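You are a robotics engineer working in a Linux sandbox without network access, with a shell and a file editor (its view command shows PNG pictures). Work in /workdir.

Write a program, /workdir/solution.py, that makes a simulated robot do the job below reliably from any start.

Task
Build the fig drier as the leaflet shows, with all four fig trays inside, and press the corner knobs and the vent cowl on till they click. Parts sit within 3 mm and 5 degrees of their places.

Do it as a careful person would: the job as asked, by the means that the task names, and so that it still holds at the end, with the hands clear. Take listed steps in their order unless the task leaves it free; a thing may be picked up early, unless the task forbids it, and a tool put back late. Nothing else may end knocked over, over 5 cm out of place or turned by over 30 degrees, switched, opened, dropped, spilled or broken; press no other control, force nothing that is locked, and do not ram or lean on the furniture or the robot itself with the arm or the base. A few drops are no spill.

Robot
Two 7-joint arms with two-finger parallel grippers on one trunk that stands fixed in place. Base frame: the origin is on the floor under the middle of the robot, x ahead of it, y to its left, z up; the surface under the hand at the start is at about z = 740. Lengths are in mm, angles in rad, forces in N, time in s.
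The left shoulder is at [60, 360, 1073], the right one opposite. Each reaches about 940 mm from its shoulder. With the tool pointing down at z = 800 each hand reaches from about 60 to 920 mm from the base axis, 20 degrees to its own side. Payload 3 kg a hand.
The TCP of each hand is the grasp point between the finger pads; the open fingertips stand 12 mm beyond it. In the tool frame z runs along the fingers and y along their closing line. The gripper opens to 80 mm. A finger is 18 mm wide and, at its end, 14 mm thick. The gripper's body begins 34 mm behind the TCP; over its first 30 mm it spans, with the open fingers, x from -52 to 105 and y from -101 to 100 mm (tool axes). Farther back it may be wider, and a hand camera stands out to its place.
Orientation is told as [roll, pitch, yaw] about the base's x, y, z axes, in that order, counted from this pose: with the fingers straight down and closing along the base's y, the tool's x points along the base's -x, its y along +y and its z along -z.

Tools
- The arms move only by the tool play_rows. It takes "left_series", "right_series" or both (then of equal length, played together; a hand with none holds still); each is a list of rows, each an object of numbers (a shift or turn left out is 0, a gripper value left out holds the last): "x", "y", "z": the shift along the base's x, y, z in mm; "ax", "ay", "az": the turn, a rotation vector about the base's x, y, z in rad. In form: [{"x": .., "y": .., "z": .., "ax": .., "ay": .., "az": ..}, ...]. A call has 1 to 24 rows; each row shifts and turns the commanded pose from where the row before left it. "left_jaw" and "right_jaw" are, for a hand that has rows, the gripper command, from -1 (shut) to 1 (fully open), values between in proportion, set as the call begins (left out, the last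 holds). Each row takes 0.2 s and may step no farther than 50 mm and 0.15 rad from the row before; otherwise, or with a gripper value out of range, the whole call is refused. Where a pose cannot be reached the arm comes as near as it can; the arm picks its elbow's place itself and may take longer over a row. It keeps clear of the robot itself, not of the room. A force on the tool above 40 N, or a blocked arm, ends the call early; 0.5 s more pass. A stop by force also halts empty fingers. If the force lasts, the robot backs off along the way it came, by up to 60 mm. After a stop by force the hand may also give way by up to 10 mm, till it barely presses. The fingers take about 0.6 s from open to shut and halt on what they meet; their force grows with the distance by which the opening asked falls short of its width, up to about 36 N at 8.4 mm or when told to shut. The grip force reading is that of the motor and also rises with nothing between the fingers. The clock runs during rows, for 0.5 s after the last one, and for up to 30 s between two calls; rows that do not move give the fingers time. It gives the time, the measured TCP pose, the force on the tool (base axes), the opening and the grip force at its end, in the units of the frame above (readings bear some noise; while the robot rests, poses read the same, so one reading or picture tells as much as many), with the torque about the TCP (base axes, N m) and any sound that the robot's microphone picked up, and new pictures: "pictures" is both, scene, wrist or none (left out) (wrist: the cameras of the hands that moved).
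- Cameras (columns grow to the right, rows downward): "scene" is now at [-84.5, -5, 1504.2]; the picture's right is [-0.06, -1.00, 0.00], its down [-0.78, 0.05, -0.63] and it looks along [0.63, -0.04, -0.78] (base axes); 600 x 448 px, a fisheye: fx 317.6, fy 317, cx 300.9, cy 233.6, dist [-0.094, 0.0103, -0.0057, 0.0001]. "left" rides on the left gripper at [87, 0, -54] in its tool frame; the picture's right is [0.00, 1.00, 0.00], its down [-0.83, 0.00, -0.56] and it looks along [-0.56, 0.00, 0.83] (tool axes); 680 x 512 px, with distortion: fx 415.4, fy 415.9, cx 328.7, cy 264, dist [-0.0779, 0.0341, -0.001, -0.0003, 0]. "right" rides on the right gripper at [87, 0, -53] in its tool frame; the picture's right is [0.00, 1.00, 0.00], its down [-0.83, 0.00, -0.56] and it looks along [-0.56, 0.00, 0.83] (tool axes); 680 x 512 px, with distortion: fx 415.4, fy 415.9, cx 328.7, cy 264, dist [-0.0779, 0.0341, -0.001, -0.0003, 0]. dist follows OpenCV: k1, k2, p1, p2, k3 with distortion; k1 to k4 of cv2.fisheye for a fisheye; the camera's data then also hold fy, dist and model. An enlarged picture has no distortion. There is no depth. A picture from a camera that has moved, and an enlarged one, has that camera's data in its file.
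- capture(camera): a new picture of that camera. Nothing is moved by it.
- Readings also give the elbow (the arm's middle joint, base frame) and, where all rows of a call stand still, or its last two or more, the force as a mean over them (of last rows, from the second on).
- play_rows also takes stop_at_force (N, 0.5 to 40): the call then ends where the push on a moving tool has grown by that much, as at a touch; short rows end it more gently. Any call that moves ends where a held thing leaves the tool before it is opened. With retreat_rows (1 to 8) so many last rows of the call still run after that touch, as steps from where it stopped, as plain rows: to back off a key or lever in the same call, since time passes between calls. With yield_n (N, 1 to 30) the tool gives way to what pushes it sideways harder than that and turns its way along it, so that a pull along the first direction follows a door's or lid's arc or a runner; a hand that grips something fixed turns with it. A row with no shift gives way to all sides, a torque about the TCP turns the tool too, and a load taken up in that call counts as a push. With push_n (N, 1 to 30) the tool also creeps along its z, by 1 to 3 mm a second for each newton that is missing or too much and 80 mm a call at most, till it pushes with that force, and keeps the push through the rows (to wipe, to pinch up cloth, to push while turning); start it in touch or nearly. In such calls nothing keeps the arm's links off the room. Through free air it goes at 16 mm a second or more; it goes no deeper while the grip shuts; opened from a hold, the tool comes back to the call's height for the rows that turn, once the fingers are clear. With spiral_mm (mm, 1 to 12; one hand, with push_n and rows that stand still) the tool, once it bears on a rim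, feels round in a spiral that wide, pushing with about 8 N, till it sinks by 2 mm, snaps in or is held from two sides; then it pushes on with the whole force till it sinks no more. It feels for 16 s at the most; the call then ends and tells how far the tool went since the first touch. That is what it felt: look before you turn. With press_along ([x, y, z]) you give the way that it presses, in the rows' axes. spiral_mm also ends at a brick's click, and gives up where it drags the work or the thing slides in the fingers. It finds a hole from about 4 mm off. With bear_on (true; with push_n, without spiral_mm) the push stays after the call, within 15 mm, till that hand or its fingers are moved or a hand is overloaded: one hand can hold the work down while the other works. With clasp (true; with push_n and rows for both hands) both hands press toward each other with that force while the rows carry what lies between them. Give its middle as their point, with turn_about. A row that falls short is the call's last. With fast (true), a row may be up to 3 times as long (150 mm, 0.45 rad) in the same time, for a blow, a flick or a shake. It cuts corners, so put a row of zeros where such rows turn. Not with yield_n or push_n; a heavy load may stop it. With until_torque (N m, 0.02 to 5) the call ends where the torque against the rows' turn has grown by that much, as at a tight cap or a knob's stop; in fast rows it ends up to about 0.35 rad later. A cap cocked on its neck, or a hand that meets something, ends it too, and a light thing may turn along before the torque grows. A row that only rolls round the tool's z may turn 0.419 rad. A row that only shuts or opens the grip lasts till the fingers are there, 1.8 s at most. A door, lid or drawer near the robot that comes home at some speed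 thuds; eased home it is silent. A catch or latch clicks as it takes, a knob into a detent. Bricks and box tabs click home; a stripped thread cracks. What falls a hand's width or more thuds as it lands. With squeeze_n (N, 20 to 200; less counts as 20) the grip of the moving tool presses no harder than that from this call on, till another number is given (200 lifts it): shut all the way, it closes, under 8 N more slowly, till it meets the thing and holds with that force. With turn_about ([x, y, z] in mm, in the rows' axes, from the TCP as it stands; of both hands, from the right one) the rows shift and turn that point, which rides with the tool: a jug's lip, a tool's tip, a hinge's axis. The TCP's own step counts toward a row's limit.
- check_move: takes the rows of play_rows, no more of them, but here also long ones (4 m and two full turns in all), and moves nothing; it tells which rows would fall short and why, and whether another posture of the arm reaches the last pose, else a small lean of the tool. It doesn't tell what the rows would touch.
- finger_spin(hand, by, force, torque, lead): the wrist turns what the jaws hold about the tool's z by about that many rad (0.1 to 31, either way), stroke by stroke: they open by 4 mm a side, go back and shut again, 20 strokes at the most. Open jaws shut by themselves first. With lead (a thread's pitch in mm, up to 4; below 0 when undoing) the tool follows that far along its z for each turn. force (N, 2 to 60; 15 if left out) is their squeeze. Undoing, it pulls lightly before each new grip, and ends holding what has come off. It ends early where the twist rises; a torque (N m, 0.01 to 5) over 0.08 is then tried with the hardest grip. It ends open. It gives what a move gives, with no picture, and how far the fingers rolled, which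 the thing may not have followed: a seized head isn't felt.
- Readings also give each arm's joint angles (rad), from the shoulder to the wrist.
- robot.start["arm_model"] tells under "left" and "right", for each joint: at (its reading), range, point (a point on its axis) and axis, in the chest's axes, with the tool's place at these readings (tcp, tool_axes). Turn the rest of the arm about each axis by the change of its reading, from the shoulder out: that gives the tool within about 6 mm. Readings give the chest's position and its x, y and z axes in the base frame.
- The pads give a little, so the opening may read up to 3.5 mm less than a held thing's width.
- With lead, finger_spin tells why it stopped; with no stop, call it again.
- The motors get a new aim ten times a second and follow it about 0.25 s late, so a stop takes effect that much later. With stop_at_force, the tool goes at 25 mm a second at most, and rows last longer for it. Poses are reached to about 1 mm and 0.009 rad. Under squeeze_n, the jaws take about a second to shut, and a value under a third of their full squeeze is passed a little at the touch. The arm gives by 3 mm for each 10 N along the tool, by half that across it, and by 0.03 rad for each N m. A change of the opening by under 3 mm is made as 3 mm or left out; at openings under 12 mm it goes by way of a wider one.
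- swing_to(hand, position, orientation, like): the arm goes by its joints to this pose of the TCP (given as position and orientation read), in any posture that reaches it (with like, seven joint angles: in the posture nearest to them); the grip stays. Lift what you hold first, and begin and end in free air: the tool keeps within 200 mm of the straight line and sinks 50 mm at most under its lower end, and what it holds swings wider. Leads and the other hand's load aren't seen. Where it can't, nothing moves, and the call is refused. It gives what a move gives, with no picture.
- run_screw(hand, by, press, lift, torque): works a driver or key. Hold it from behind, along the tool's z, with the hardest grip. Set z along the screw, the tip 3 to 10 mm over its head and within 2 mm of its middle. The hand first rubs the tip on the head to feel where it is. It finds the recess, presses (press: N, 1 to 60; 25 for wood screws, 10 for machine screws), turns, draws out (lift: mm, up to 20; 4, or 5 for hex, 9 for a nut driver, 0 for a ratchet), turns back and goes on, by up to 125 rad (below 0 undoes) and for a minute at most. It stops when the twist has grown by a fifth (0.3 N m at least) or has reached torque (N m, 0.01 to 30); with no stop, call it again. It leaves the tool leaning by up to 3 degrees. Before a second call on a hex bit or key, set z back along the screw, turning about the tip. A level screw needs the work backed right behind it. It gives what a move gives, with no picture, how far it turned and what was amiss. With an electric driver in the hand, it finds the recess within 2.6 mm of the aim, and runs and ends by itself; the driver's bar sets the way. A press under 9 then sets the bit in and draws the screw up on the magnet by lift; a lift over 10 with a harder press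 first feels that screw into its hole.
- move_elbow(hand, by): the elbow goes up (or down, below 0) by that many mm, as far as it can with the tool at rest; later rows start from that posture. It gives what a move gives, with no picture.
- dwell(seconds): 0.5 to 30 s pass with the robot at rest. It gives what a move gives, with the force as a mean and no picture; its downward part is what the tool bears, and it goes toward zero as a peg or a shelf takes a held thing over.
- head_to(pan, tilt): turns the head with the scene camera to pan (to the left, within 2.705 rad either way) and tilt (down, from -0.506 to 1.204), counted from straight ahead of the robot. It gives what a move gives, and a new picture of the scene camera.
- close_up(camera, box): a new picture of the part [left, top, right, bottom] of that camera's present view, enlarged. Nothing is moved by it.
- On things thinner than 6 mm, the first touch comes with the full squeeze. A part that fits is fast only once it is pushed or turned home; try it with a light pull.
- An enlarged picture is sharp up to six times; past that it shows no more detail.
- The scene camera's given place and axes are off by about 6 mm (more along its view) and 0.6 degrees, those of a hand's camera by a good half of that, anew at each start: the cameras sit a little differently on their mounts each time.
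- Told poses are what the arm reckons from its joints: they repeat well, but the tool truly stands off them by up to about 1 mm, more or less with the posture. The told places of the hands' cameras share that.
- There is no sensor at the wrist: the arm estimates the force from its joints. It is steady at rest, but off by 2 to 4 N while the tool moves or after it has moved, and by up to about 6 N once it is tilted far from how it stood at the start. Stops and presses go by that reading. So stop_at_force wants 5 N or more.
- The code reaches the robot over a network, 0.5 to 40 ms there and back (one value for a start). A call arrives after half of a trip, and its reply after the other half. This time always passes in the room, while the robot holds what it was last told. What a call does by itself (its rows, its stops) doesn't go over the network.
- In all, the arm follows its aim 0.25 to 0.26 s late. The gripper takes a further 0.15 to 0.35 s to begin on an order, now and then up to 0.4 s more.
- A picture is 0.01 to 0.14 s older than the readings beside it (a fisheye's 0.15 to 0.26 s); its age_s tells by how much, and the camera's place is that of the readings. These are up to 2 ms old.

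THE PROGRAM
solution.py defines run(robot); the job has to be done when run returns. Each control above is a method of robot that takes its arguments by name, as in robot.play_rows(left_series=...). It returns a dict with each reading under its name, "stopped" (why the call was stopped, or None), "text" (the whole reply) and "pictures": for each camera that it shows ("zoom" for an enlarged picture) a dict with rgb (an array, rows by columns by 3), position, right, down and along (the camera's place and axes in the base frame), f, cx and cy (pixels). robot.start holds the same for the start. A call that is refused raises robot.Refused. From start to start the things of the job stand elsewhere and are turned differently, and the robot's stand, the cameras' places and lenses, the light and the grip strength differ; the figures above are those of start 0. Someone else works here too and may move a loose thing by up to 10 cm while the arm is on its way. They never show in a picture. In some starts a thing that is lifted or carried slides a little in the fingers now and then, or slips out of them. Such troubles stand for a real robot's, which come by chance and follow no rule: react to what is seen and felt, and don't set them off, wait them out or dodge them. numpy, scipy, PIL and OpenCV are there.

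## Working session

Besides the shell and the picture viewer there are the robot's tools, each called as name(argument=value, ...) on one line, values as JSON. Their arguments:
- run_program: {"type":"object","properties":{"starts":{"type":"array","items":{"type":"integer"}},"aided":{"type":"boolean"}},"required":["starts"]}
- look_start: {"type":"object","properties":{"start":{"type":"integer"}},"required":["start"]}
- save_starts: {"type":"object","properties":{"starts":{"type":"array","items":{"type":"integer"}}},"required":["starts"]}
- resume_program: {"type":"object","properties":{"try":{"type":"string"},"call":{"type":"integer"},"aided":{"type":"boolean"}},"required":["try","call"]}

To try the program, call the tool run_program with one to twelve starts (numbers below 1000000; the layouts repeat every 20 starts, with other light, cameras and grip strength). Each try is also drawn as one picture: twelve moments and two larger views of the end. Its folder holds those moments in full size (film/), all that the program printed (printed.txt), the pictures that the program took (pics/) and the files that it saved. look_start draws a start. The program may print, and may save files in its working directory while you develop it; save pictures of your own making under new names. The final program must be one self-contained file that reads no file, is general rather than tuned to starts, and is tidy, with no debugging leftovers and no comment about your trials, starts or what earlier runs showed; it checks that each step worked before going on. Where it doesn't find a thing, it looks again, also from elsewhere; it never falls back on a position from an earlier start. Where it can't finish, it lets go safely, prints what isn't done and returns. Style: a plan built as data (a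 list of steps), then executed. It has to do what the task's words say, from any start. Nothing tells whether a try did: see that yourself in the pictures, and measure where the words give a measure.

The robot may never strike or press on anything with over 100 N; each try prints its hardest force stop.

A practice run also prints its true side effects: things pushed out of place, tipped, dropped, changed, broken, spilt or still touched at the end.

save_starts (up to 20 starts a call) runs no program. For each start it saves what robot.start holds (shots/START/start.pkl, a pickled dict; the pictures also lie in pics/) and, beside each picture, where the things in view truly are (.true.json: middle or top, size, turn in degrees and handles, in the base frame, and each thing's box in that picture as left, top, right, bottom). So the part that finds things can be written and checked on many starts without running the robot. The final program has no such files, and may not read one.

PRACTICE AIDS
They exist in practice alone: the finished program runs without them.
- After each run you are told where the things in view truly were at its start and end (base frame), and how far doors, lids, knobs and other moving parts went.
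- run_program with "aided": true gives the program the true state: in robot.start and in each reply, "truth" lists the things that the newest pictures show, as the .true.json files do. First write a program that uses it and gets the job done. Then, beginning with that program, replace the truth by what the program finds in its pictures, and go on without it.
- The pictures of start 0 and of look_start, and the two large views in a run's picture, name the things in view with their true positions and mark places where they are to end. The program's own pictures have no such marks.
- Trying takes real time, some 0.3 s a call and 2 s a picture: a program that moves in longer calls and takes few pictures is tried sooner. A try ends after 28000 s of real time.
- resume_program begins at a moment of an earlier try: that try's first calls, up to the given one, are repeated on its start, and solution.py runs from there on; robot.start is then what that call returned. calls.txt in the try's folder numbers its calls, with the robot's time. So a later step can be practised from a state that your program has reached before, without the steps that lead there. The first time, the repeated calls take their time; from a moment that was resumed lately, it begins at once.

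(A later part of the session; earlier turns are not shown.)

```bash
cd /workdir && cat src/00*.py src/10_geometry.py src/20_shapes.py src/30_vision.py 2>/dev/null
```

```text
"""Builds the fig drier as its leaflet shows. Lengths are in mm, angles in rad."""
import itertools
import math
from dataclasses import dataclass, field
from functools import cached_property, lru_cache

import cv2
import numpy as np
from scipy import ndimage
from scipy.optimize import least_squares
from scipy.spatial.transform import Rotation

# ---------------------------------------------------------------- poses

IDENTITY = np.eye(4)
UP = np.array([0.0, 0.0, 1.0])
QUARTER = math.pi / 2


def motion(step):
    """The pose of a shift and a rotation vector."""
    result = np.eye(4)
    result[:3, :3] = Rotation.from_rotvec(step[3:6]).as_matrix()
    result[:3, 3] = step[:3]
    return result


def step_of(pose):
    """The shift and the rotation vector of a pose."""
    return np.r_[pose[:3, 3], Rotation.from_matrix(pose[:3, :3]).as_rotvec()]


def at(x=0.0, y=0.0, z=0.0, yaw=0.0):
    cos, sin = math.cos(yaw), math.sin(yaw)
    return np.array([[cos, -sin, 0.0, x], [sin, cos, 0.0, y], [0.0, 0.0, 1.0, z], [0.0, 0.0, 0.0, 1.0]])


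def pitched(angle):
    return motion([0.0, 0.0, 0.0, 0.0, angle, 0.0])


def rolled(angle):
    return motion([0.0, 0.0, 0.0, angle, 0.0, 0.0])


def raised(pose, height):
    return at(z=height) @ pose


def backed(pose, distance):
    """The pose shifted along its own z."""
    return pose @ at(z=distance)


def inverse(pose):
    return np.linalg.inv(pose)


def moved(pose, points):
    return np.asarray(points, float) @ pose[:3, :3].T + pose[:3, 3]


def yaw_of(pose):
    """The turn about z that is left when the pose is set upright the shortest way."""
    return math.atan2(pose[1, 0] - pose[0, 1], pose[0, 0] + pose[1, 1])


def tilt_of(pose):
    return math.acos(max(-1.0, min(1.0, pose[2, 2])))


def upright(pose, z=None):
    return at(pose[0, 3], pose[1, 3], pose[2, 3] if z is None else z, yaw_of(pose))


def wrapped(angle, period=2 * math.pi):
    return (angle + period / 2) % period - period / 2


def apart(one, other):
    """The level distance between two poses."""
    return float(np.linalg.norm(one[:2, 3] - other[:2, 3]))


def misfit_of(pose, goal):
    """The distance and the angle between two poses."""
    step = step_of(inverse(goal) @ pose)
    return np.linalg.norm(step.reshape(2, 3), axis=1)


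def turns(count):
    return np.arange(count) * 2 * math.pi / count


def circle(radius, z, count=8):
    return [(radius * math.cos(turn), radius * math.sin(turn), z) for turn in turns(count)]


def both(*values):
    """Every combination of signs of the values."""
    return list(itertools.product(*[(value, -value) for value in values]))


# ---------------------------------------------------------------- shapes


def box(x0, x1, y0, y1, z0, z1):
    return np.sort([[x0, y0, z0], [x1, y1, z1]], axis=0).astype(float)


class Shape:
    """Boxes, upright rods (x, y, z0, z1, radius), level rings (x, y, z, radius) and edgeless meshes."""

    def __init__(self, boxes=(), rods=(), rings=(), meshes=(), step=4.0):
        self.boxes, self.rods = [*boxes, *meshes], list(rods)
        points, ways = [np.zeros((0, 3))], [np.zeros((0, 3))]
        for low, high in boxes:
            for axis in range(3):
                length = high[axis] - low[axis]
                count = int(max(3, length / step)) if length > 3 else 0
                for u, v in itertools.product((low, high), repeat=2):
                    line = np.zeros((count, 3))
                    line[:, axis] = np.linspace(low[axis], high[axis], count + 2)[1:-1]
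                    line[:, axis - 1], line[:, axis - 2] = u[axis - 1], v[axis - 2]
                    points.append(line)
                    ways.append(np.tile(np.eye(3)[axis], (count, 1)))
        for x, y, z, radius in rings:
            turn = turns(int(max(20, 2.5 * radius)))
            points.append([x, y, z] + radius * np.c_[np.cos(turn), np.sin(turn), 0 * turn])
            ways.append(np.c_[-np.sin(turn), np.cos(turn), 0 * turn])
        self.points, self.ways = np.vstack(points), np.vstack(ways)

    @staticmethod
    def joined(members, edgeless=()):
        """One shape of several (shape, pose), each turned by whole quarters at most."""
        whole = Shape()
        for shape, pose in (*members, *edgeless):
            whole.boxes += [np.sort(moved(pose, corners), axis=0) for corners in shape.boxes]
        for shape, pose in members:
            whole.rods += [(*moved(pose, (x, y, z0)), z1 + pose[2, 3], radius) for x, y, z0, z1, radius in shape.rods]
            whole.points = np.vstack([whole.points, moved(pose, shape.points)])
            whole.ways = np.vstack([whole.ways, shape.ways @ pose[:3, :3].T])
        return whole

    @cached_property
    def skin(self):
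        """Points all over the surface."""
        points = [np.zeros((0, 3))]
        for low, high in self.boxes:
            grid = np.array(list(itertools.product(*map(np.linspace, low, high, 2 + (high - low).astype(int) // 8))))
            points.append(grid[((grid == low) | (grid == high)).any(1)])
        for x, y, z0, z1, radius in self.rods:
            points += [np.add(circle(share * radius, z, 16), (x, y, 0))
                       for share, z in ((0.5, z0), (1, z0), (1, (z0 + z1) / 2), (1, z1), (0.5, z1))]
        return np.vstack(points)

    @cached_property
    def bounds(self):
        return np.array([self.skin.min(0), self.skin.max(0)])

    def lowest(self, pose):
        return float((self.skin @ pose[2, :3]).min() + pose[2, 3])

    def gap(self, points):
        """How far the nearest of the points lies outside the shape's level outline."""
        return float((np.abs(points[..., :2]) - np.abs(self.bounds[:, :2]).max(0)).max(-1).min())

    def spans(self, origins, rays, margin):
        """For each box and rod, after how many of their lengths the rays enter it and leave it."""
        origins, rays = np.atleast_2d(origins).T.copy(), np.atleast_2d(rays).T.copy()
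        rays[np.abs(rays) < 1e-6] = 1e-6
        for low, high in self.boxes:
            a, b = (low[:, None] - margin - origins) / rays, (high[:, None] + margin - origins) / rays
            yield np.minimum(a, b).max(0), np.maximum(a, b).min(0)
        for x, y, z0, z1, radius in self.rods:
            offset = origins[:2] - [[x], [y]]
            square = (rays[:2] ** 2).sum(0)
            middle = -(rays[:2] * offset).sum(0) / square
            half = np.sqrt(np.maximum(middle ** 2 - ((offset ** 2).sum(0) - (radius + margin) ** 2) / square, 0))
            a, b = (z0 - margin - origins[2]) / rays[2], (z1 + margin - origins[2]) / rays[2]
            yield np.maximum(middle - half, np.minimum(a, b)), np.minimum(middle + half, np.maximum(a, b))

    def depth(self, eye, points, margin=-0.03):
        """The share of the way from the eye to each point after which the shape is met (all in its own frame)."""
        nearest = np.full(len(points), np.inf)
        for enter, leave in self.spans(eye, points - eye, margin):
            nearest = np.where((enter < leave) & (leave > 0), np.minimum(nearest, enter), nearest)
        return nearest

    def escape(self, pose, way, points, margin):
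        """How far the shape has to go that way from a pose until it is past all of the points."""
        back = inverse(pose)
        return max(float(leave[enter < leave].max(initial=0.0))
                   for enter, leave in self.spans(moved(back, points), -back[:3, :3] @ way, margin))

    def edges(self, eye):
        """Points on the edges that show from the eye, and the edges' directions there."""
        points, ways = [self.points], [self.ways]
        for x, y, z0, z1, radius in self.rods:
            distance = math.hypot(eye[0] - x, eye[1] - y)
            if distance > 1.5 * radius and z1 - z0 > 5:
                heights = np.linspace(z0, z1, 10)[1:-1]
                for side in (1, -1):
                    turn = math.atan2(eye[1] - y, eye[0] - x) + side * math.acos(radius / distance)
                    points.append([(x + radius * math.cos(turn), y + radius * math.sin(turn), z) for z in heights])
                    ways.append(np.tile([0.0, 0.0, 1.0], (len(heights), 1)))
        points, ways = np.vstack(points), np.vstack(ways)
        shown = self.depth(eye, points) >= 1
        return points[shown], ways[shown]


# Every part has its origin in the middle of the face that it stands on. The drier is as wide as
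# the base's x and opens along its y. A side frame's x points into the drier.
POST_X, POST_Y = 84.0, 68.0
GROOVE_Y = 67.1
RUNNER_TOPS = (16.0, 48.0, 80.0, 112.0)
BASE_HEIGHT, FRAME_HEIGHT, SCREEN_HEIGHT, TRAY_HEIGHT, ROOF_HEIGHT = 18.0, 141.7, 140.0, 18.0, 8.0
PEG_BELOW, PEG_ABOVE = 14.0, 18.2
TRAY_DEPTH, TRAY_WALL = 121.0, 7.0
COLLAR_TOP, SPIGOT = 24.0, 10.0
FIGS = [(0.0, 0.0)] + [(x, y) for x in (42.0, -42.0) for y in (34.0, 0.0, -34.0)]

BASE = Shape(boxes=[box(-108, 108, -90, 90, 0, BASE_HEIGHT), box(-60, 60, -52, 52, 17, 18.4)],
             rings=[(x, y, BASE_HEIGHT, 4.85) for x, y in both(POST_X, POST_Y)])
FRAME = Shape(
    boxes=[box(-8, 8, -56, 56, 128, FRAME_HEIGHT)]
    + [box(x0, x1, side * y0, side * y1, 0, FRAME_HEIGHT) for side in (1, -1)
       for x0, x1, y0, y1 in ((-8, 6, 56, 80), (6, 12, 56, 62.4), (6, 12, 71.8, 80))]
    + [box(12, 21, -60, 60, top - 6, top - 0.2) for top in RUNNER_TOPS]
    + [box(-2, 12, -56, 56, top - 6, top + 5.6) for top in RUNNER_TOPS],
    rods=[(0, y, z0, z1, 4.5) for y in (POST_Y, -POST_Y)
          for z0, z1 in ((FRAME_HEIGHT, FRAME_HEIGHT + PEG_ABOVE - 3), (3 - PEG_BELOW, 0))],
    rings=[(0, y, FRAME_HEIGHT + PEG_ABOVE, 2.95) for y in (POST_Y, -POST_Y)],
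    meshes=[box(-3, -2, -56, 56, 0, 128)], step=5.0)
SCREEN = Shape(boxes=[box(-4, 4, side * 64, side * 77, 0, SCREEN_HEIGHT) for side in (1, -1)]
               + [box(-4, 4, -64, 64, z, z + 13) for z in (0, SCREEN_HEIGHT - 13)],
               meshes=[box(-0.5, 0.5, -64, 64, 13, SCREEN_HEIGHT - 13)], step=3.0)
TRAY = Shape(boxes=[box(side * 63, side * 70, -60.5, 60.5, 0, TRAY_HEIGHT) for side in (1, -1)]
             + [box(-63, 63, side * 53.5, side * 60.5, 0, TRAY_HEIGHT) for side in (1, -1)],
             rings=[(x, y, 15.6, 16.0) for x, y in FIGS], meshes=[box(-63, 63, -53.5, 53.5, 0, 1)])
ROOF = Shape(boxes=[box(-100, 100, -83, 83, 0, ROOF_HEIGHT)], rods=[(0, 0, ROOF_HEIGHT, COLLAR_TOP, 18.0)],
             rings=[(x, y, ROOF_HEIGHT, 5.25) for x, y in both(POST_X, POST_Y)]
             + [(0, 0, COLLAR_TOP, 18.0), (0, 0, COLLAR_TOP, 13.0)])
KNOB = Shape(rods=[(0, 0, 0, 16, 11.0), (0, 0, 16, 20, 6.4)],
             rings=[(0, 0, 0, 11.0), (0, 0, 0, 4.85), (0, 0, 16, 11.0), (0, 0, 20, 6.5)])
COWL = Shape(rods=[(0, 0, 0, 10, 12.0), (0, 0, 10, 23.4, 17.5), (0, 0, 23.4, 26.7, 21.0), (0, 0, 31, 35, 3.0)],
             rings=[(0, 0, 0, 12.0), (0, 0, 10, 17.5), (0, 0, 23.4, 21.0), (0, 0, 26.7, 21.0)])
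RACK = Shape(boxes=[box(-106, 106, -90, 90, 0, 18)])
FRAMES_IN_RACK = (at(-80.5, 0, 22), at(80.5, 0, 22, math.pi))
SCREENS_IN_RACK = (at(-25, 0, 5), at(25, 0, 5))
FULL_RACK = Shape.joined([(RACK, IDENTITY)] + [(FRAME, pose) for pose in FRAMES_IN_RACK]
                         + [(SCREEN, pose) for pose in SCREENS_IN_RACK])
FINGERTIP = 12.0    # beyond the grasp point
FINGER_BACK = 53.0  # from the grasp point to the back of a fully open finger


@lru_cache(maxsize=None)
def hand_shape(opening):
    """The gripper about its grasp point: z is up the fingers, y across them, the camera is at -x."""
    fingers = [box(-half, half, side * opening / 2, side * (opening / 2 + thickness), z0, z1) for side in (1, -1)
               for half, thickness, z0, z1 in ((9, 14, -FINGERTIP, 2), (10, 20, 2, 14), (11, 26, 14, 34))]
    return Shape(meshes=fingers + [box(-32, 32, -101, 101, 34, 100), box(-105, 52, -17, 17, 36, 80),
                                   box(-48, 48, -48, 48, 100, 260), box(-35, 35, -88, 0, 95, 140)])


# ---------------------------------------------------------------- pictures


class View:
    """A picture with its camera; mount_error corrects the camera's told pose, hands are (shape, pose) in its way."""

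    def __init__(self, picture, mount_error=IDENTITY, hands=()):
        self.picture, self.hands, self.told = picture, list(hands), np.eye(4)
        axes = np.column_stack([picture[name] for name in ("right", "down", "along")])
        self.told[:3, :3] = Rotation.from_matrix(axes).as_matrix()
        self.told[:3, 3] = picture["position"]
        self.pose = self.told @ mount_error
        self.focal = np.array([picture["f"], picture.get("fy", picture["f"])], float)
        self.centre = np.array([picture["cx"], picture["cy"]], float)
        self.lens = picture.get("model")
        self.distortion = picture.get("dist")
        self.image = cv2.GaussianBlur(np.asarray(picture["rgb"], np.float32), (0, 0), 0.7)
        self.root = np.sqrt(self.image)
        self.size = np.array(self.image.shape[1::-1])

    @cached_property
    def tones(self):
        return tones(self.image)

    def depth(self, blockers, points, margin):
        """The share of the way to each point after which one of the blockers or hands is met."""
        ends = np.vstack([self.pose[:3, 3], points])
        nearest = np.full(len(points), np.inf)
        for shape, pose in (*self.hands, *blockers):
            local = moved(inverse(pose), ends)
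            nearest = np.minimum(nearest, shape.depth(local[0], local[1:], margin))
        return nearest

    def pixels(self, points, pose=IDENTITY):
        """Where points, given in the frame of pose, show in the picture."""
        local = moved(inverse(self.pose) @ pose, points)
        flat = local[..., :2] / np.maximum(local[..., 2:], 1e-3)
        square = (flat ** 2).sum(-1, keepdims=True)
        if self.lens == "fisheye":
            radius = np.sqrt(square) + 1e-9
            angle = np.arctan(radius)
            flat = flat * angle * np.polyval([*self.distortion[::-1], 1], angle ** 2) / radius
        elif self.distortion is not None:
            k1, k2, p1, p2, k3 = self.distortion
            square = np.minimum(square, 2.0)
            x, y = np.clip(flat[..., :1], -2, 2), np.clip(flat[..., 1:], -2, 2)
            flat = flat * np.polyval([k3, k2, k1, 1], square) + np.concatenate(
                [2 * p1 * x * y + p2 * (square + 2 * x * x), p1 * (square + 2 * y * y) + 2 * p2 * x * y], -1)
        return flat * self.focal + self.centre

    def inside(self, pixels, border=3):
        return ((pixels > border) & (pixels < self.size - 1 - border)).all(-1)

    def box_around(self, points):
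        """The part of the picture that holds these points, as far as they are in it."""
        pixels = np.clip(self.pixels(points), 0, self.size - 1)
        half = np.clip(1.1 * (np.ptp(pixels, axis=0) / self.size).max(), 0.17, 1.0) * (self.size - 1) / 2
        middle = np.clip((pixels.min(0) + pixels.max(0)) / 2, half, self.size - 1 - half)
        return [int(value) for value in (*(middle - half + 0.5), *(middle + half + 0.5))]

    def sample(self, pixels):
        pixels = np.clip(pixels, -1e4, 1e4).astype(np.float32)
        return cv2.remap(self.root, pixels[..., 0], pixels[..., 1], cv2.INTER_LINEAR, borderMode=cv2.BORDER_REPLICATE)


class Trace:
    """The edges of a shape in a view, each matched to the picture's nearest clear edge."""

    def __init__(self, view, shape, pose, blockers, reach):
        points, ways = shape.edges(moved(inverse(pose), view.pose[:3, 3]))
        keep = view.inside(view.pixels(points, pose)) & (view.depth(blockers, moved(pose, points), 0.5 * reach) >= 1)
        points, ways = points[keep], ways[keep]
        self.view, self.points = view, points
        self.pixels = view.pixels(points, pose)
        along = view.pixels(points + 0.01 * ways, pose) - self.pixels
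        along /= np.linalg.norm(along, axis=1, keepdims=True) + 1e-12
        self.across = np.c_[-along[:, 1], along[:, 0]]
        self.scale = view.focal[0] / np.maximum(moved(inverse(view.pose) @ pose, points)[:, 2], 1.0)
        self.reach = np.maximum(2.0, reach * self.scale)
        self.offset, self.strength = self.match(along) if len(points) else (np.zeros(0), np.zeros(0))

    def match(self, along):
        steps = np.arange(-2 * math.ceil(self.reach.max()) - 4, 2 * math.ceil(self.reach.max()) + 5) / 2
        line = self.pixels[:, None] + steps[None, :, None] * self.across[:, None]
        profile = sum(self.view.sample(line + side * along[:, None]) for side in (-2, 0, 2)) / 3
        slope = np.linalg.norm(profile[:, 4:] - profile[:, :-4], axis=2)
        left, middle, right = slope[:, :-2], slope[:, 1:-1], slope[:, 2:]
        steps = steps[3:-3]
        share = steps / self.reach[:, None]
        merit = middle * (middle >= left) * (middle >= right) * (np.abs(share) <= 1) * np.exp(-share ** 2)
        best = (np.arange(len(merit)), merit.argmax(1))
        bend = np.minimum(left[best] - 2 * middle[best] + right[best], -1e-6)
        offset = steps[best[1]] + 0.25 * np.clip((left[best] - right[best]) / bend, -2, 2)
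        return offset, np.minimum(middle[best] * (merit[best] > 0), 1.0)

    def shift(self, pose):
        """How far each edge point moves across its edge when the shape takes this pose."""
        return ((self.view.pixels(self.points, pose) - self.pixels) * self.across).sum(1)

    def agreement(self):
        """For each edge point, how clearly the picture has an edge just there (0 to 1)."""
        return self.strength * (np.abs(self.offset) < np.maximum(0.8, 0.3 * self.scale))


COARSE = (4.0, 3.0, 2.0, 1.5, 1.0, 0.6, 0.6)
FINE = (1.5, 1.0, 0.6, 0.6)


def agreement_of(traces):
    """The share of the traces' edges that the pictures bear out."""
    values = np.concatenate([trace.agreement() for trace in traces])
    return float(values.mean()) if len(values) >= 8 else 0.0


def adjust(sights, place, spread, reaches=COARSE, start=None):
    """Finds the unknowns for which the shapes' edges lie on those in the pictures.

    sights: (view, shape, blockers) each; place(unknowns) gives a pose for each sight; spread is how
    far from zero each unknown is expected. Returns the unknowns and a trace for each sight.
    """
    spread = np.asarray(spread, float)
    unknowns = np.zeros(len(spread)) if start is None else np.array(start, float)
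    for reach in reaches:
        traces = [Trace(view, shape, pose, blockers, reach)
                  for (view, shape, blockers), pose in zip(sights, place(unknowns))]
        offset, strength, scale, window = (np.concatenate([getattr(trace, name) for trace in traces])
                                           for name in ("offset", "strength", "scale", "reach"))
        slopes = np.column_stack([
            np.concatenate([trace.shift(pose) for trace, pose in zip(traces, place(unknowns + step))]) / 1e-3
            for step in 1e-3 * np.diag(spread)])
        trust = strength ** 2 / (1.0 + (0.25 * scale) ** 2)
        change = np.zeros(len(spread))
        for tolerance in (1.0, 1.0, 0.6, 0.6, 0.4, 0.4, 0.4):
            weight = trust / (1 + ((offset - slopes @ change) / (tolerance * window)) ** 2) ** 2
            change = np.linalg.solve(slopes.T @ (slopes * weight[:, None]) + np.eye(len(spread)),
                                     slopes.T @ (weight * offset) - unknowns / spread)
        unknowns = unknowns + change * spread
    return unknowns, traces


def fit(views, shape, guess, spread, blockers=(), reaches=COARSE, starts=(None,)):
    """The pose of a shape near a guess, and its agreement; spread is along and about its own axes."""
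    sights = [(view, shape, blockers) for view in views]
    found = [adjust(sights, lambda step: [guess @ motion(step)] * len(views), spread, reaches, start)
             for start in starts]
    step, traces = max(found, key=lambda result: agreement_of(result[1]))
    return guess @ motion(step), agreement_of(traces)


def scan(view, shape, guess, radius, cell=4.0, count=6):
    """The likeliest poses of a shape that has been shifted on the level and turned a little."""
    slopes = np.stack([cv2.Sobel(view.root, -1, *order, scale=0.25) for order in ((1, 0), (0, 1))], -1)
    edges = np.minimum([np.linalg.norm(slopes @ (math.cos(turn), math.sin(turn)), axis=2)
                        for turn in np.arange(8) * math.pi / 8], 1.0)
    blur = 0.5 * cell * view.focal[0] / np.linalg.norm(view.pose[:3, 3] - guess[:3, 3])
    edges = np.array([cv2.GaussianBlur(edge, (0, 0), blur) for edge in edges - np.roll(edges, 4, 0)])
    shifts = np.mgrid[-radius:radius:cell, -radius:radius:cell, :1].reshape(3, -1).T
    yaws = np.linspace(-0.5, 0.5, 21)
    poses = [guess @ at(yaw=yaw) for yaw in yaws]
    scores = np.zeros((len(poses), len(shifts)))
    for score, pose in zip(scores, poses):
        trace = Trace(view, shape, pose, (), 1.0)
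        some = slice(None, None, 1 + len(trace.points) // 250)
        bins = np.round(np.arctan2(*trace.across[some].T[::-1]) * 8 / math.pi).astype(int) % 8
        pixels = np.clip(view.pixels(moved(pose, trace.points[some]) + shifts[:, None]), 0, view.size - 1).astype(int)
        score += edges[bins, pixels[..., 1], pixels[..., 0]].sum(1) / max(len(bins), 1)
    found = []
    for _ in range(count):
        turn, shift = np.unravel_index(scores.argmax(), scores.shape)
        found.append(at(*shifts[shift]) @ poses[turn])
        scores[np.ix_(np.abs(yaws - yaws[turn]) < 0.2, np.linalg.norm(shifts - shifts[shift], axis=1) < 3 * cell)] = -1
    return found
```

```bash
cd /workdir && cat src/40_finding.py src/50_kinds.py
```

```text
# ---------------------------------------------------------------- finding parts by their colours


def ramp(value, low, high):
    return np.clip((value - low) / (high - low), 0, 1).astype(np.float32)


def chroma(image, floor):
    """Red over green, green over blue and the brightness, as logarithms."""
    logs = np.log(image + floor)
    return np.dstack([logs[..., 0] - logs[..., 1], logs[..., 1] - logs[..., 2], logs[..., 1]])


def tones(image):
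    """For each pixel, how much it has each of the parts' colours, judged against the table's grey."""
    sample = image[::4, ::4].reshape(-1, 3)
    sample = sample[sample[:, 1] > 0.37 * np.percentile(sample[:, 1], 95)]
    casts, grey = chroma(sample, 6.0)[0, :, :2], np.full(3, 150.0)
    for width in (0.3, 0.15, 0.1):
        near = (np.abs(casts - chroma(grey, 6.0)[0, 0, :2]) < width).all(1)
        if near.sum() > 50:
            grey = np.median(sample[near], 0)
    red, yellow, light = np.moveaxis(chroma(image / grey, 0.08), 2, 0)
    warm = ramp(red + 0.25 * yellow, 0.1, 0.22) * ramp(red, 0.02, 0.1) * ramp(light, -1.8, -1.3)
    maps = {"red": ramp(red, 0.33, 0.48), "warm": warm, "green": ramp(-red, 0.1, 0.22),
            "wood": warm * ramp(-red, -0.6, -0.45), "brown": ramp(red, 0.12, 0.22) * ramp(-light, 0.05, 0.25),
            "dark": ramp(-light, 0.2, 0.7) * (1 - warm), "light": ramp(light, -0.4, -0.1) * (1 - warm),
            "table": ramp(light, -0.6, -0.3) * ramp(-light, -0.32, -0.18) * (1 - warm)}
    maps["metal"] = (1 - maps["table"]) * (1 - warm)
    return {**maps, **{"not " + name: 1 - value for name, value in maps.items()}}


def spread_out(z, *points):
    return [(x, y, z) for point in points for x, y in set(both(*point))]


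# Colours that a part shows, and where. The first entry holds however the part is turned.
# Round parts have their x toward the camera.
BASE_MARKS = [("dark", circle(36, 18, 6)), ("wood", spread_out(18, (70, 0), (0, 62), (100, 0), (0, 82))),
              ("dark", spread_out(18, (54, 46))), ("wood", spread_out(18, (102, 50), (60, 84), (102, 84))),
              ("not wood", spread_out(18, (56, 25), (25, 48)))]
ROOF_MARKS = [("red", circle(55, 8, 6)), ("red", spread_out(8, (94, 77), (94, 30), (40, 77))),
              ("not red", circle(15, 24, 6)), ("not red", spread_out(8, (114, 50), (60, 97)))]
TRAY_MARKS = [("red", circle(6, 15, 4)), ("red", spread_out(15, (42, 0), (42, 34))),
              ("not red", spread_out(15, (0, 34), (21, 17), (21, 40))),
              ("red", spread_out(15, (36, 34), (48, 34), (42, 28), (42, 40))),
              ("wood", spread_out(18, (66.5, 0), (66.5, 40), (0, 57), (40, 57)))]
RACK_MARKS = [("not light", circle(12, 100, 4)), ("green", spread_out(144, (25, 0))),
              ("green", spread_out(144, (25, 40), (25, 72))), ("wood", spread_out(163, (80, 0), (80, 40), (80, 74))),
              ("green", [point for z in (40, 80, 120) for point in spread_out(z, (25, 75))]),
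              ("not light", spread_out(18, (100, 84), (50, 84), (0, 84)))]
KNOB_MARKS = [("brown", [(0, 0, 10)]), ("brown", [(0, 7, 10), (0, -7, 10), (8, 0, 6), (-3, 0, 17)]),
              ("not warm", [(0, 18, 10), (0, -18, 10), (22, 0, 0), (-20, 0, 20)]),
              ("not warm", [(14, 15, 2), (14, -15, 2), (-14, 15, 18), (-14, -15, 18)]),
              ("table", circle(34, 8))]
COWL_MARKS = [("dark", [(17, y, 15) for y in (-8, -4, 0, 4, 8)]), ("light", circle(12, 30, 6)),
              ("table", [(0, 32, 10), (0, -32, 10), (30, 0, 0), (20, 24, 0), (20, -24, 0), (-32, 0, 26)]),
              ("not dark", [(17, y, 15) for y in (-34, -28, 28, 34)]), ("not warm", circle(26, 12))]
LEAST_LIKENESS = 0.15


def likeness(views, marks, spots):
    """How well the views show these marks at each spot (x, y, z, yaw); unseen marks count half."""
    score = np.ones(len(spots))
    for tone, points in marks:
        alive = np.flatnonzero(score > 0.1)
        x, y, z = np.array(points, float).T
        cos, sin = np.cos(spots[alive, 3:]), np.sin(spots[alive, 3:])
        places = spots[alive, None, :3] + np.dstack([cos * x - sin * y, sin * x + cos * y, z + 0 * cos])
        total, seen = np.full(places.shape[:2], 0.005), np.full(places.shape[:2], 0.01)
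        for view in views:
            pixels = view.pixels(places)
            inside = view.inside(pixels)
            total[inside] += view.tones[tone][tuple(pixels[inside].round().astype(int).T[::-1])]
            seen += inside
        score[alive] *= (total / seen).mean(1)
    return score * (score > 0.1)


def search(views, kind, low, high, z, cell=3.0):
    """Poses between two corners at which the views show a kind's colours, each with its score."""
    x, y = (grid.ravel() for grid in np.mgrid[low[0]:high[0]:cell, low[1]:high[1]:cell])
    eye = views[0].pose[:3, 3]
    spots = np.c_[x, y, z + 0 * x, np.arctan2(eye[1] - y, eye[0] - x)]
    spots = spots[np.any([view.inside(view.pixels(spots[:, :3])) for view in views], axis=0)]
    spots = spots[likeness(views, kind.marks[:1], spots) > 0.4]
    if not kind.round:
        spots = np.c_[np.repeat(spots[:, :3], 36, 0), np.tile(turns(36) / 2, len(spots))]
    score = np.concatenate([likeness(views, kind.marks, some) for some in np.array_split(spots, 1 + len(spots) // 50000)])
    found = []
    while len(found) < 12 and score.max(initial=0) > LEAST_LIKENESS:
        best = spots[score.argmax()]
        offsets = np.c_[spots[:, :3] - best[:3], wrapped(spots[:, 3] - best[3], math.pi)]
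        distance = np.linalg.norm(offsets[:, :2], axis=1)
        weight = np.maximum(score - 0.8 * score.max(), 0) * (distance < 15) * (np.abs(offsets[:, 3]) < 0.3)
        found.append((at(*(best + weight @ offsets / weight.sum())), float(score.max())))
        score = score * (distance > kind.spacing)
    return found


# ---------------------------------------------------------------- finding a fallen part, however it lies

CELL = 4.0


def line(start, end, count):
    return list(np.linspace(start, end, count))


def ball(radius, z):
    ways = np.array([way for way in itertools.product((-1, 0, 1), repeat=3) if any(way)])
    return list(radius * ways / np.linalg.norm(ways, axis=1, keepdims=True) + (0, 0, z))


# Colours that fill a part's body, and where.
FRAME_CORE = [("wood", line((2, 68, -8), (2, 68, 152), 12) + line((2, -68, -8), (2, -68, 152), 12)
               + line((0, -48, 135), (0, 48, 135), 7)
               + [point for top in RUNNER_TOPS for point in line((9, -44, top - 2), (9, 44, top - 2), 5)]),
              ("not wood", [(2, y, z) for y in (100, -100) for z in (20, 70, 120)] + [(2, 0, -15), (2, 0, 160)])]
SCREEN_CORE = [("green", [point for y in (70.5, -70.5) for point in line((0, y, 6), (0, y, 134), 10)]
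                + [point for z in (6.5, 133.5) for point in line((0, -57, z), (0, 57, z), 9)])]
TRAY_CORE = [("wood", spread_out(10, (66.5, 0), (66.5, 28), (66.5, 57), (0, 57), (22, 57), (44, 57))),
             ("red", [(x, y, 13) for x, y in FIGS])]
KNOB_CORE = [("brown", ball(6, 10)), ("not brown", ball(24, 10))]
COWL_CORE = [("metal", ball(9, 19)), ("not metal", ball(36, 19))]


def evidence(views, blockers, names, low, high):
    """For each of these colours, a grid between two corners of how well all the views show it in each cell."""
    grid = np.mgrid[tuple(map(slice, low, high, [CELL] * 3))].astype(np.float32)
    points = grid.reshape(3, -1).T
    sums, seen = {name: np.zeros(len(points)) for name in names}, np.zeros(len(points))
    for view in views:
        columns, rows = np.mgrid[1:view.size[0]:3, 1:view.size[1]:3]
        rays = np.c_[(np.c_[columns.ravel(), rows.ravel()] - view.centre) / view.focal, np.ones(rows.size)]
        known = view.depth(blockers, moved(view.pose, rays), 1.0).reshape(rows.shape)
        pixels = view.pixels(points)
        shown = np.flatnonzero(view.inside(pixels))
        column, row = pixels[shown].round().astype(int).T
        behind = known[column // 3, row // 3] - moved(inverse(view.pose), points[shown])[:, 2]
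        for name, total in sums.items():
            value = view.tones[name][row, column] * np.where(np.isfinite(behind), 0.6, 1.0)
            total[shown] += (behind > 0) * np.log((value + 0.1) / 0.5)
        seen[shown] += behind > 0
    return {name: ((0.5 * np.exp(total / len(views)) - 0.1) * np.minimum(seen / 2, 1)).reshape(grid.shape[1:])
            for name, total in sums.items()}


class Hunt:
    """Looks between two corners for poses in which a kind's body fills what has its colours in all the views."""

    def __init__(self, views, blockers, kind, low, high):
        self.kind, self.low, self.random = kind, low, np.random.default_rng(0)
        self.grids = evidence(views, blockers, {name.removeprefix("not ") for name, _ in kind.core}, low, high)

    def jolted(self, poses, shift, turn):
        steps = self.random.normal(size=(2, len(poses), 3))
        poses = poses.copy()
        poses[:, :3, 3] += shift * steps[0]
        poses[:, :3, :3] = Rotation.from_rotvec(turn * steps[1] * (not self.kind.round)).as_matrix() @ poses[:, :3, :3]
        return poses

    def seeds(self, count=40000):
        """Poses of the body's middle, turned at random, that have one of its points in a likely cell."""
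        name, points = self.kind.core[0]
        grid, choice = self.grids[name], self.random.choice
        poses = choice([at(yaw=yaw) @ flip for yaw in turns(24) for flip in self.kind.flips], count)
        poses = self.jolted(poses, 0.0, self.random.uniform(0, 1, (count, 1)) ** 2)
        weights = grid.ravel() ** 4 + 1e-9
        cells = np.transpose(np.unravel_index(choice(grid.size, count, p=weights / weights.sum()), grid.shape))
        offsets = poses[:, :3, :3] @ (choice(points, count) - self.kind.middle)[..., None]
        poses[:, :3, 3] = self.low + CELL * cells - offsets[..., 0]
        return poses

    def merits(self, grids, poses):
        product = 1.0
        for name, points in self.kind.core:
            places = poses[:, :3, :3] @ (points - self.kind.middle).T + poses[:, :3, 3:] - self.low[:, None]
            values = ndimage.map_coordinates(grids[name.removeprefix("not ")], places.swapaxes(0, 1) / CELL, order=1)
            product = product * (1 - values if name.startswith("not ") else values).mean(1)
        return product

    def climb(self, poses, blur, most=None):
        """Improves the poses step by step: all of them, or the best few in different places."""
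        grids = {name: ndimage.gaussian_filter(grid, blur) for name, grid in self.grids.items()}
        merits = self.merits(grids, poses)
        if most:
            order = np.argsort(-merits)
            keep = order[np.sort(np.unique(poses[order, :3, 3] // (CELL * blur), axis=0, return_index=True)[1])[:most]]
            poses, merits = poses[keep], merits[keep]
        for size in np.geomspace(5 * blur, blur, 60):
            trials = self.jolted(poses, size, size / 80)
            gains = self.merits(grids, trials) - merits
            poses, merits = np.where(gains[:, None, None] > 0, trials, poses), merits + np.maximum(gains, 0)
        return poses, merits

    def guesses(self, count=3):
        """For each of the likeliest places, the poses that the part may have there."""
        poses = self.seeds()
        for blur, most in ((1.5, 800), (1.0, 200), (0.5, 60)):
            poses, merits = self.climb(poses, blur, most)
        for _ in range(count):
            if merits.max() > LEAST_LIKENESS:
                best = poses[merits.argmax()]
                merits = merits * (np.linalg.norm(poses[:, :3, 3] - best[:3, 3], axis=1) > 20)
                first = at(*best[:3, 3]) if self.kind.round else best @ inverse(self.kind.flips[0])
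                yield self.climb(self.climb(first @ self.kind.flips, 1.0)[0], 0.5)[0] @ at(*-self.kind.middle)


# ---------------------------------------------------------------- the parts of the kit

CLEAR_SIGHT = 0.42


@dataclass(eq=False)
class Grip:
    """A way to hold a part."""
    pose: np.ndarray     # the hand's, in the part's frame
    width: float         # between the fingers
    opening: int         # of the fingers as they come to it
    seats: bool = False  # whether the part can be built in from it
    pinch: bool = False  # whether just the fingertips get hold
    cost: float = 0.0


@dataclass(eq=False)
class Kind:
    """How a kind of part looks, how it is held and how it goes in."""
    name: str
    count: int
    shape: Shape
    marks: list = None                           # its colours, if it stands on the table
    core: list = None                            # and those by which it is found when it has fallen
    flips: list = field(default_factory=lambda: [IDENTITY])  # turns that leave the latter much the same
    spins: int = 2                               # in how many turns about its z it is just the same
    spacing: float = 150.0                       # how near two of them can lie
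    grips: list = field(default_factory=list)
    play: tuple = (3.0, 0.8, 3.0, 0.02, 0.05, 0.01)  # in the fingers, along and about the hand's axes
    entries: list = field(default_factory=list)  # ways into its seat: its poses, counted from the seat
    hover: np.ndarray = field(default_factory=lambda: at(z=12))  # where it waits, counted from the way's start
    last: np.ndarray = field(default_factory=at)  # its pose as it is let go, counted from the seat
    clear_sight: float = CLEAR_SIGHT             # the least agreement in a hand's camera
    least_agreement: float = 0.25                # and in a search
    least_merit: float = 0.1
    room: float = 10.0                           # that it needs beside the drier to be picked up

    @property
    def round(self):
        return self.spins > 4

    @property
    def middle(self):
        return self.shape.bounds.mean(0)

    @property
    def top(self):
        """The middle of the face by which it is pressed down."""
        return UP * self.shape.skin[np.abs(self.shape.skin[:, :2]).max(1) < 20, 2].max()

    def spun(self, pose):
        return [pose @ at(yaw=turn) for turn in turns(self.spins)]


def leaning(grips):
    """The grips, and the same with the hand leaning about the fingers' closing line, which gives more reach."""
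    return grips + [Grip(backed(grip.pose, 6 * abs(lean)) @ pitched(lean), grip.width, grip.opening, cost=200 * abs(lean))
                    for size in (0.1, 0.2, 0.3, 0.4, 0.5) for lean in (size, -size) for grip in grips]


def round_grips(height, reach, width):
    """Across the axis at this height, from straight above to straight below."""
    return [Grip(backed(at(z=height) @ pitched(lean), reach + min(3.5, 6 * abs(lean))), width, width + 20,
                 seats=abs(lean) < 0.31, cost=200 * abs(lean)) for lean in 0.15 * np.arange(-20, 22)]


def rail_grips(offsets, height, width):
    """Across the top rail, from its middle toward the camera's end."""
    return leaning([Grip(at(0, side * offset, height, -side * QUARTER), width, width + 22, seats=True, cost=2 * offset)
                    for offset in offsets for side in (1, -1)])


def side_grips(x, y, width):
    """Across the thickness of an upright side."""
    return [Grip(at(x, side * y, z) @ rolled(-side * QUARTER) @ at(yaw=yaw), width, width + 26, cost=100)
            for z in (40, 70) for side in (1, -1) for yaw in (QUARTER, -QUARTER)]


def pinches(face, x, bars):
    """Across bars (y, z, width, whether upright) from the face toward +x or -x, with the fingertips at x."""
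    return [Grip(backed(at(x, y, z) @ pitched(face * QUARTER), FINGERTIP) @ at(yaw=turn + QUARTER * (not standing)),
                 width, width + 14, pinch=True, cost=200 + 0.3 * math.hypot(y, z - 70))
            for y, z, width, standing in bars for turn in (0, math.pi)]


def straight_entry(height, depth):
    return [[at(z=height + 3), at(z=height - depth)]]


def leaning_entry(side):
    """A screen has no chamfer: one corner dips into its groove, then the edge, then the screen is set upright."""
    return [at(side * across, along, FRAME_HEIGHT - depth) @ motion([0, 0, 0, -rake, side * lean, 0]) @ at(-4 * side, -77)
            for across, along, depth, lean, rake in ((2.0, 75.0, -3.0, 0.2, 0.03), (2.0, 75.0, 2.0, 0.2, 0.03),
                                                     (2.0, 78.2, 2.0, 0.2, 0.03), (2.0, 78.2, 2.0, 0.2, 0.0),
                                                     (4.7, 78.0, 2.5, 0.2, 0.0), (4.7, 77.5, 4.5, 0.1, 0.0),
                                                     (4.2, 77.0, 8.0, 0.0, 0.0))]


def toppled(*tilts):
    return [IDENTITY, pitched(math.pi)] + [at(yaw=yaw) @ pitched(tilt) for tilt in tilts for yaw in turns(10)]


FLAT_FLIPS = [pitched(QUARTER) @ rolled(roll) @ at(yaw=yaw) for roll in turns(4) for yaw in turns(2)]
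TRAY_GRIPS = leaning([Grip(at(0, 57, 17, yaw), TRAY_WALL, 28, seats=True) for yaw in (0, math.pi)]
                     + [Grip(at(66.5, 17, 17, yaw), TRAY_WALL, 20, cost=150) for yaw in (QUARTER, -QUARTER)])
FRAME_GRIPS = (rail_grips((20, 40), 136, 16) + side_grips(2, 78, 20)
               + pinches(-1, -3.5, [(y, z, 24, True) for y in (68, -68) for z in (30, 70, 110)] + [(0, 135, 14, False)])
               + pinches(1, 13, [(y, z, 38, False) for y in (0, 35, -35) for z in (29, 61, 93)]))
SCREEN_BARS = [(y, z, 13, True) for y in (70.5, -70.5) for z in (30, 70, 110)] \
    + [(y, z, 13, False) for y in (0, 40, -40) for z in (6.5, 133.5)]
SCREEN_GRIPS = rail_grips((0, 15, 30), 140, 8) + side_grips(0, 77, 8) + pinches(1, 1.5, SCREEN_BARS)
ROUND_PLAY = (1.0, 0.8, 1.5, 0.005, 0.03, 0.005)

BASES = Kind("drier base", 1, BASE, BASE_MARKS, BASE_MARKS[:4])
RACKS = Kind("rack", 1, RACK, RACK_MARKS, least_agreement=0.1, least_merit=0.04)
ROOFS = Kind("drier roof", 1, ROOF, ROOF_MARKS, ROOF_MARKS[:2] + ROOF_MARKS[3:], [IDENTITY, at(yaw=QUARTER)],
             grips=leaning([Grip(at(z=22.5, yaw=yaw), 36, 60, seats=True) for yaw in (0, QUARTER)]),
             play=(1.0, 0.8, 2.0, 0.02, 0.05, 0.05), entries=straight_entry(PEG_ABOVE, 6))
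TRAYS = Kind("fig tray", 4, TRAY, TRAY_MARKS, TRAY_CORE, [IDENTITY, at(yaw=QUARTER)], spacing=100, grips=TRAY_GRIPS,
             play=(3.0, 0.8, 3.0, 0.05, 0.05, 0.02), entries=[[at(y=152, z=4), at(y=112, z=4)]],
             hover=at(y=22, z=12), last=at(y=42))
KNOBS = Kind("corner knob", 4, KNOB, KNOB_MARKS, KNOB_CORE, toppled(QUARTER, 2.45), 24, 24, round_grips(10, 5, 22),
             ROUND_PLAY, straight_entry(PEG_ABOVE - ROOF_HEIGHT, 5), clear_sight=0.3, least_merit=0.2, room=55)
COWLS = Kind("vent cowl", 1, COWL, COWL_MARKS, COWL_CORE, toppled(1.2, 2.7), 24, 40, round_grips(25, 3, 42),
             ROUND_PLAY, straight_entry(SPIGOT, 5), clear_sight=0.3, least_merit=0.12, room=45)
FRAMES = Kind("side frame", 2, FRAME, None, FRAME_CORE, FLAT_FLIPS, 1, grips=FRAME_GRIPS,
              entries=straight_entry(PEG_BELOW, 6))
SCREENS = Kind("fly screen", 2, SCREEN, None, SCREEN_CORE, FLAT_FLIPS[:4:2], grips=SCREEN_GRIPS,
               entries=[leaning_entry(1), leaning_entry(-1)])
ON_TABLE = (ROOFS, BASES, RACKS, TRAYS, KNOBS, COWLS)

# Where the parts belong, in the base's frame; its +y is the front.
EAVES = BASE_HEIGHT + FRAME_HEIGHT
FRAME_SEATS = [at(POST_X, 0, BASE_HEIGHT, math.pi), at(-POST_X, 0, BASE_HEIGHT)]
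BACK_SEAT, FRONT_SEAT = (at(0, y, BASE_HEIGHT, QUARTER) for y in (-GROOVE_Y, GROOVE_Y))
TRAY_SEATS = [at(z=BASE_HEIGHT + top) for top in RUNNER_TOPS]
ROOF_SEAT = at(z=EAVES)
KNOB_SEATS = [at(x, y, EAVES + ROOF_HEIGHT) for x, y in both(POST_X, POST_Y)]
COWL_SEAT = at(z=EAVES + COLLAR_TOP - SPIGOT)


@dataclass(eq=False)
class Part:
    """A part with its last known pose."""
    kind: Kind
    pose: np.ndarray
    holder: "Part" = None     # the rack or the base that it sits in
    seat: np.ndarray = None   # its pose on that holder
    lost: bool = False        # it is no longer at its pose and has to be looked for
    stray: bool = False       # it was lost and may lie any way up
    doubts: int = 0           # how often it was not to be had at its pose
    clicked: bool = False

    def points(self):
        return moved(self.pose, self.kind.shape.skin)

    def note(self, pose):
        """Notes a new pose, turned as like the old one as the part's symmetry allows."""
        turn = yaw_of(inverse(pose) @ self.pose)
        self.pose = pose @ at(yaw=turn if self.kind.round else turn - wrapped(turn, 2 * math.pi / self.kind.spins))
```

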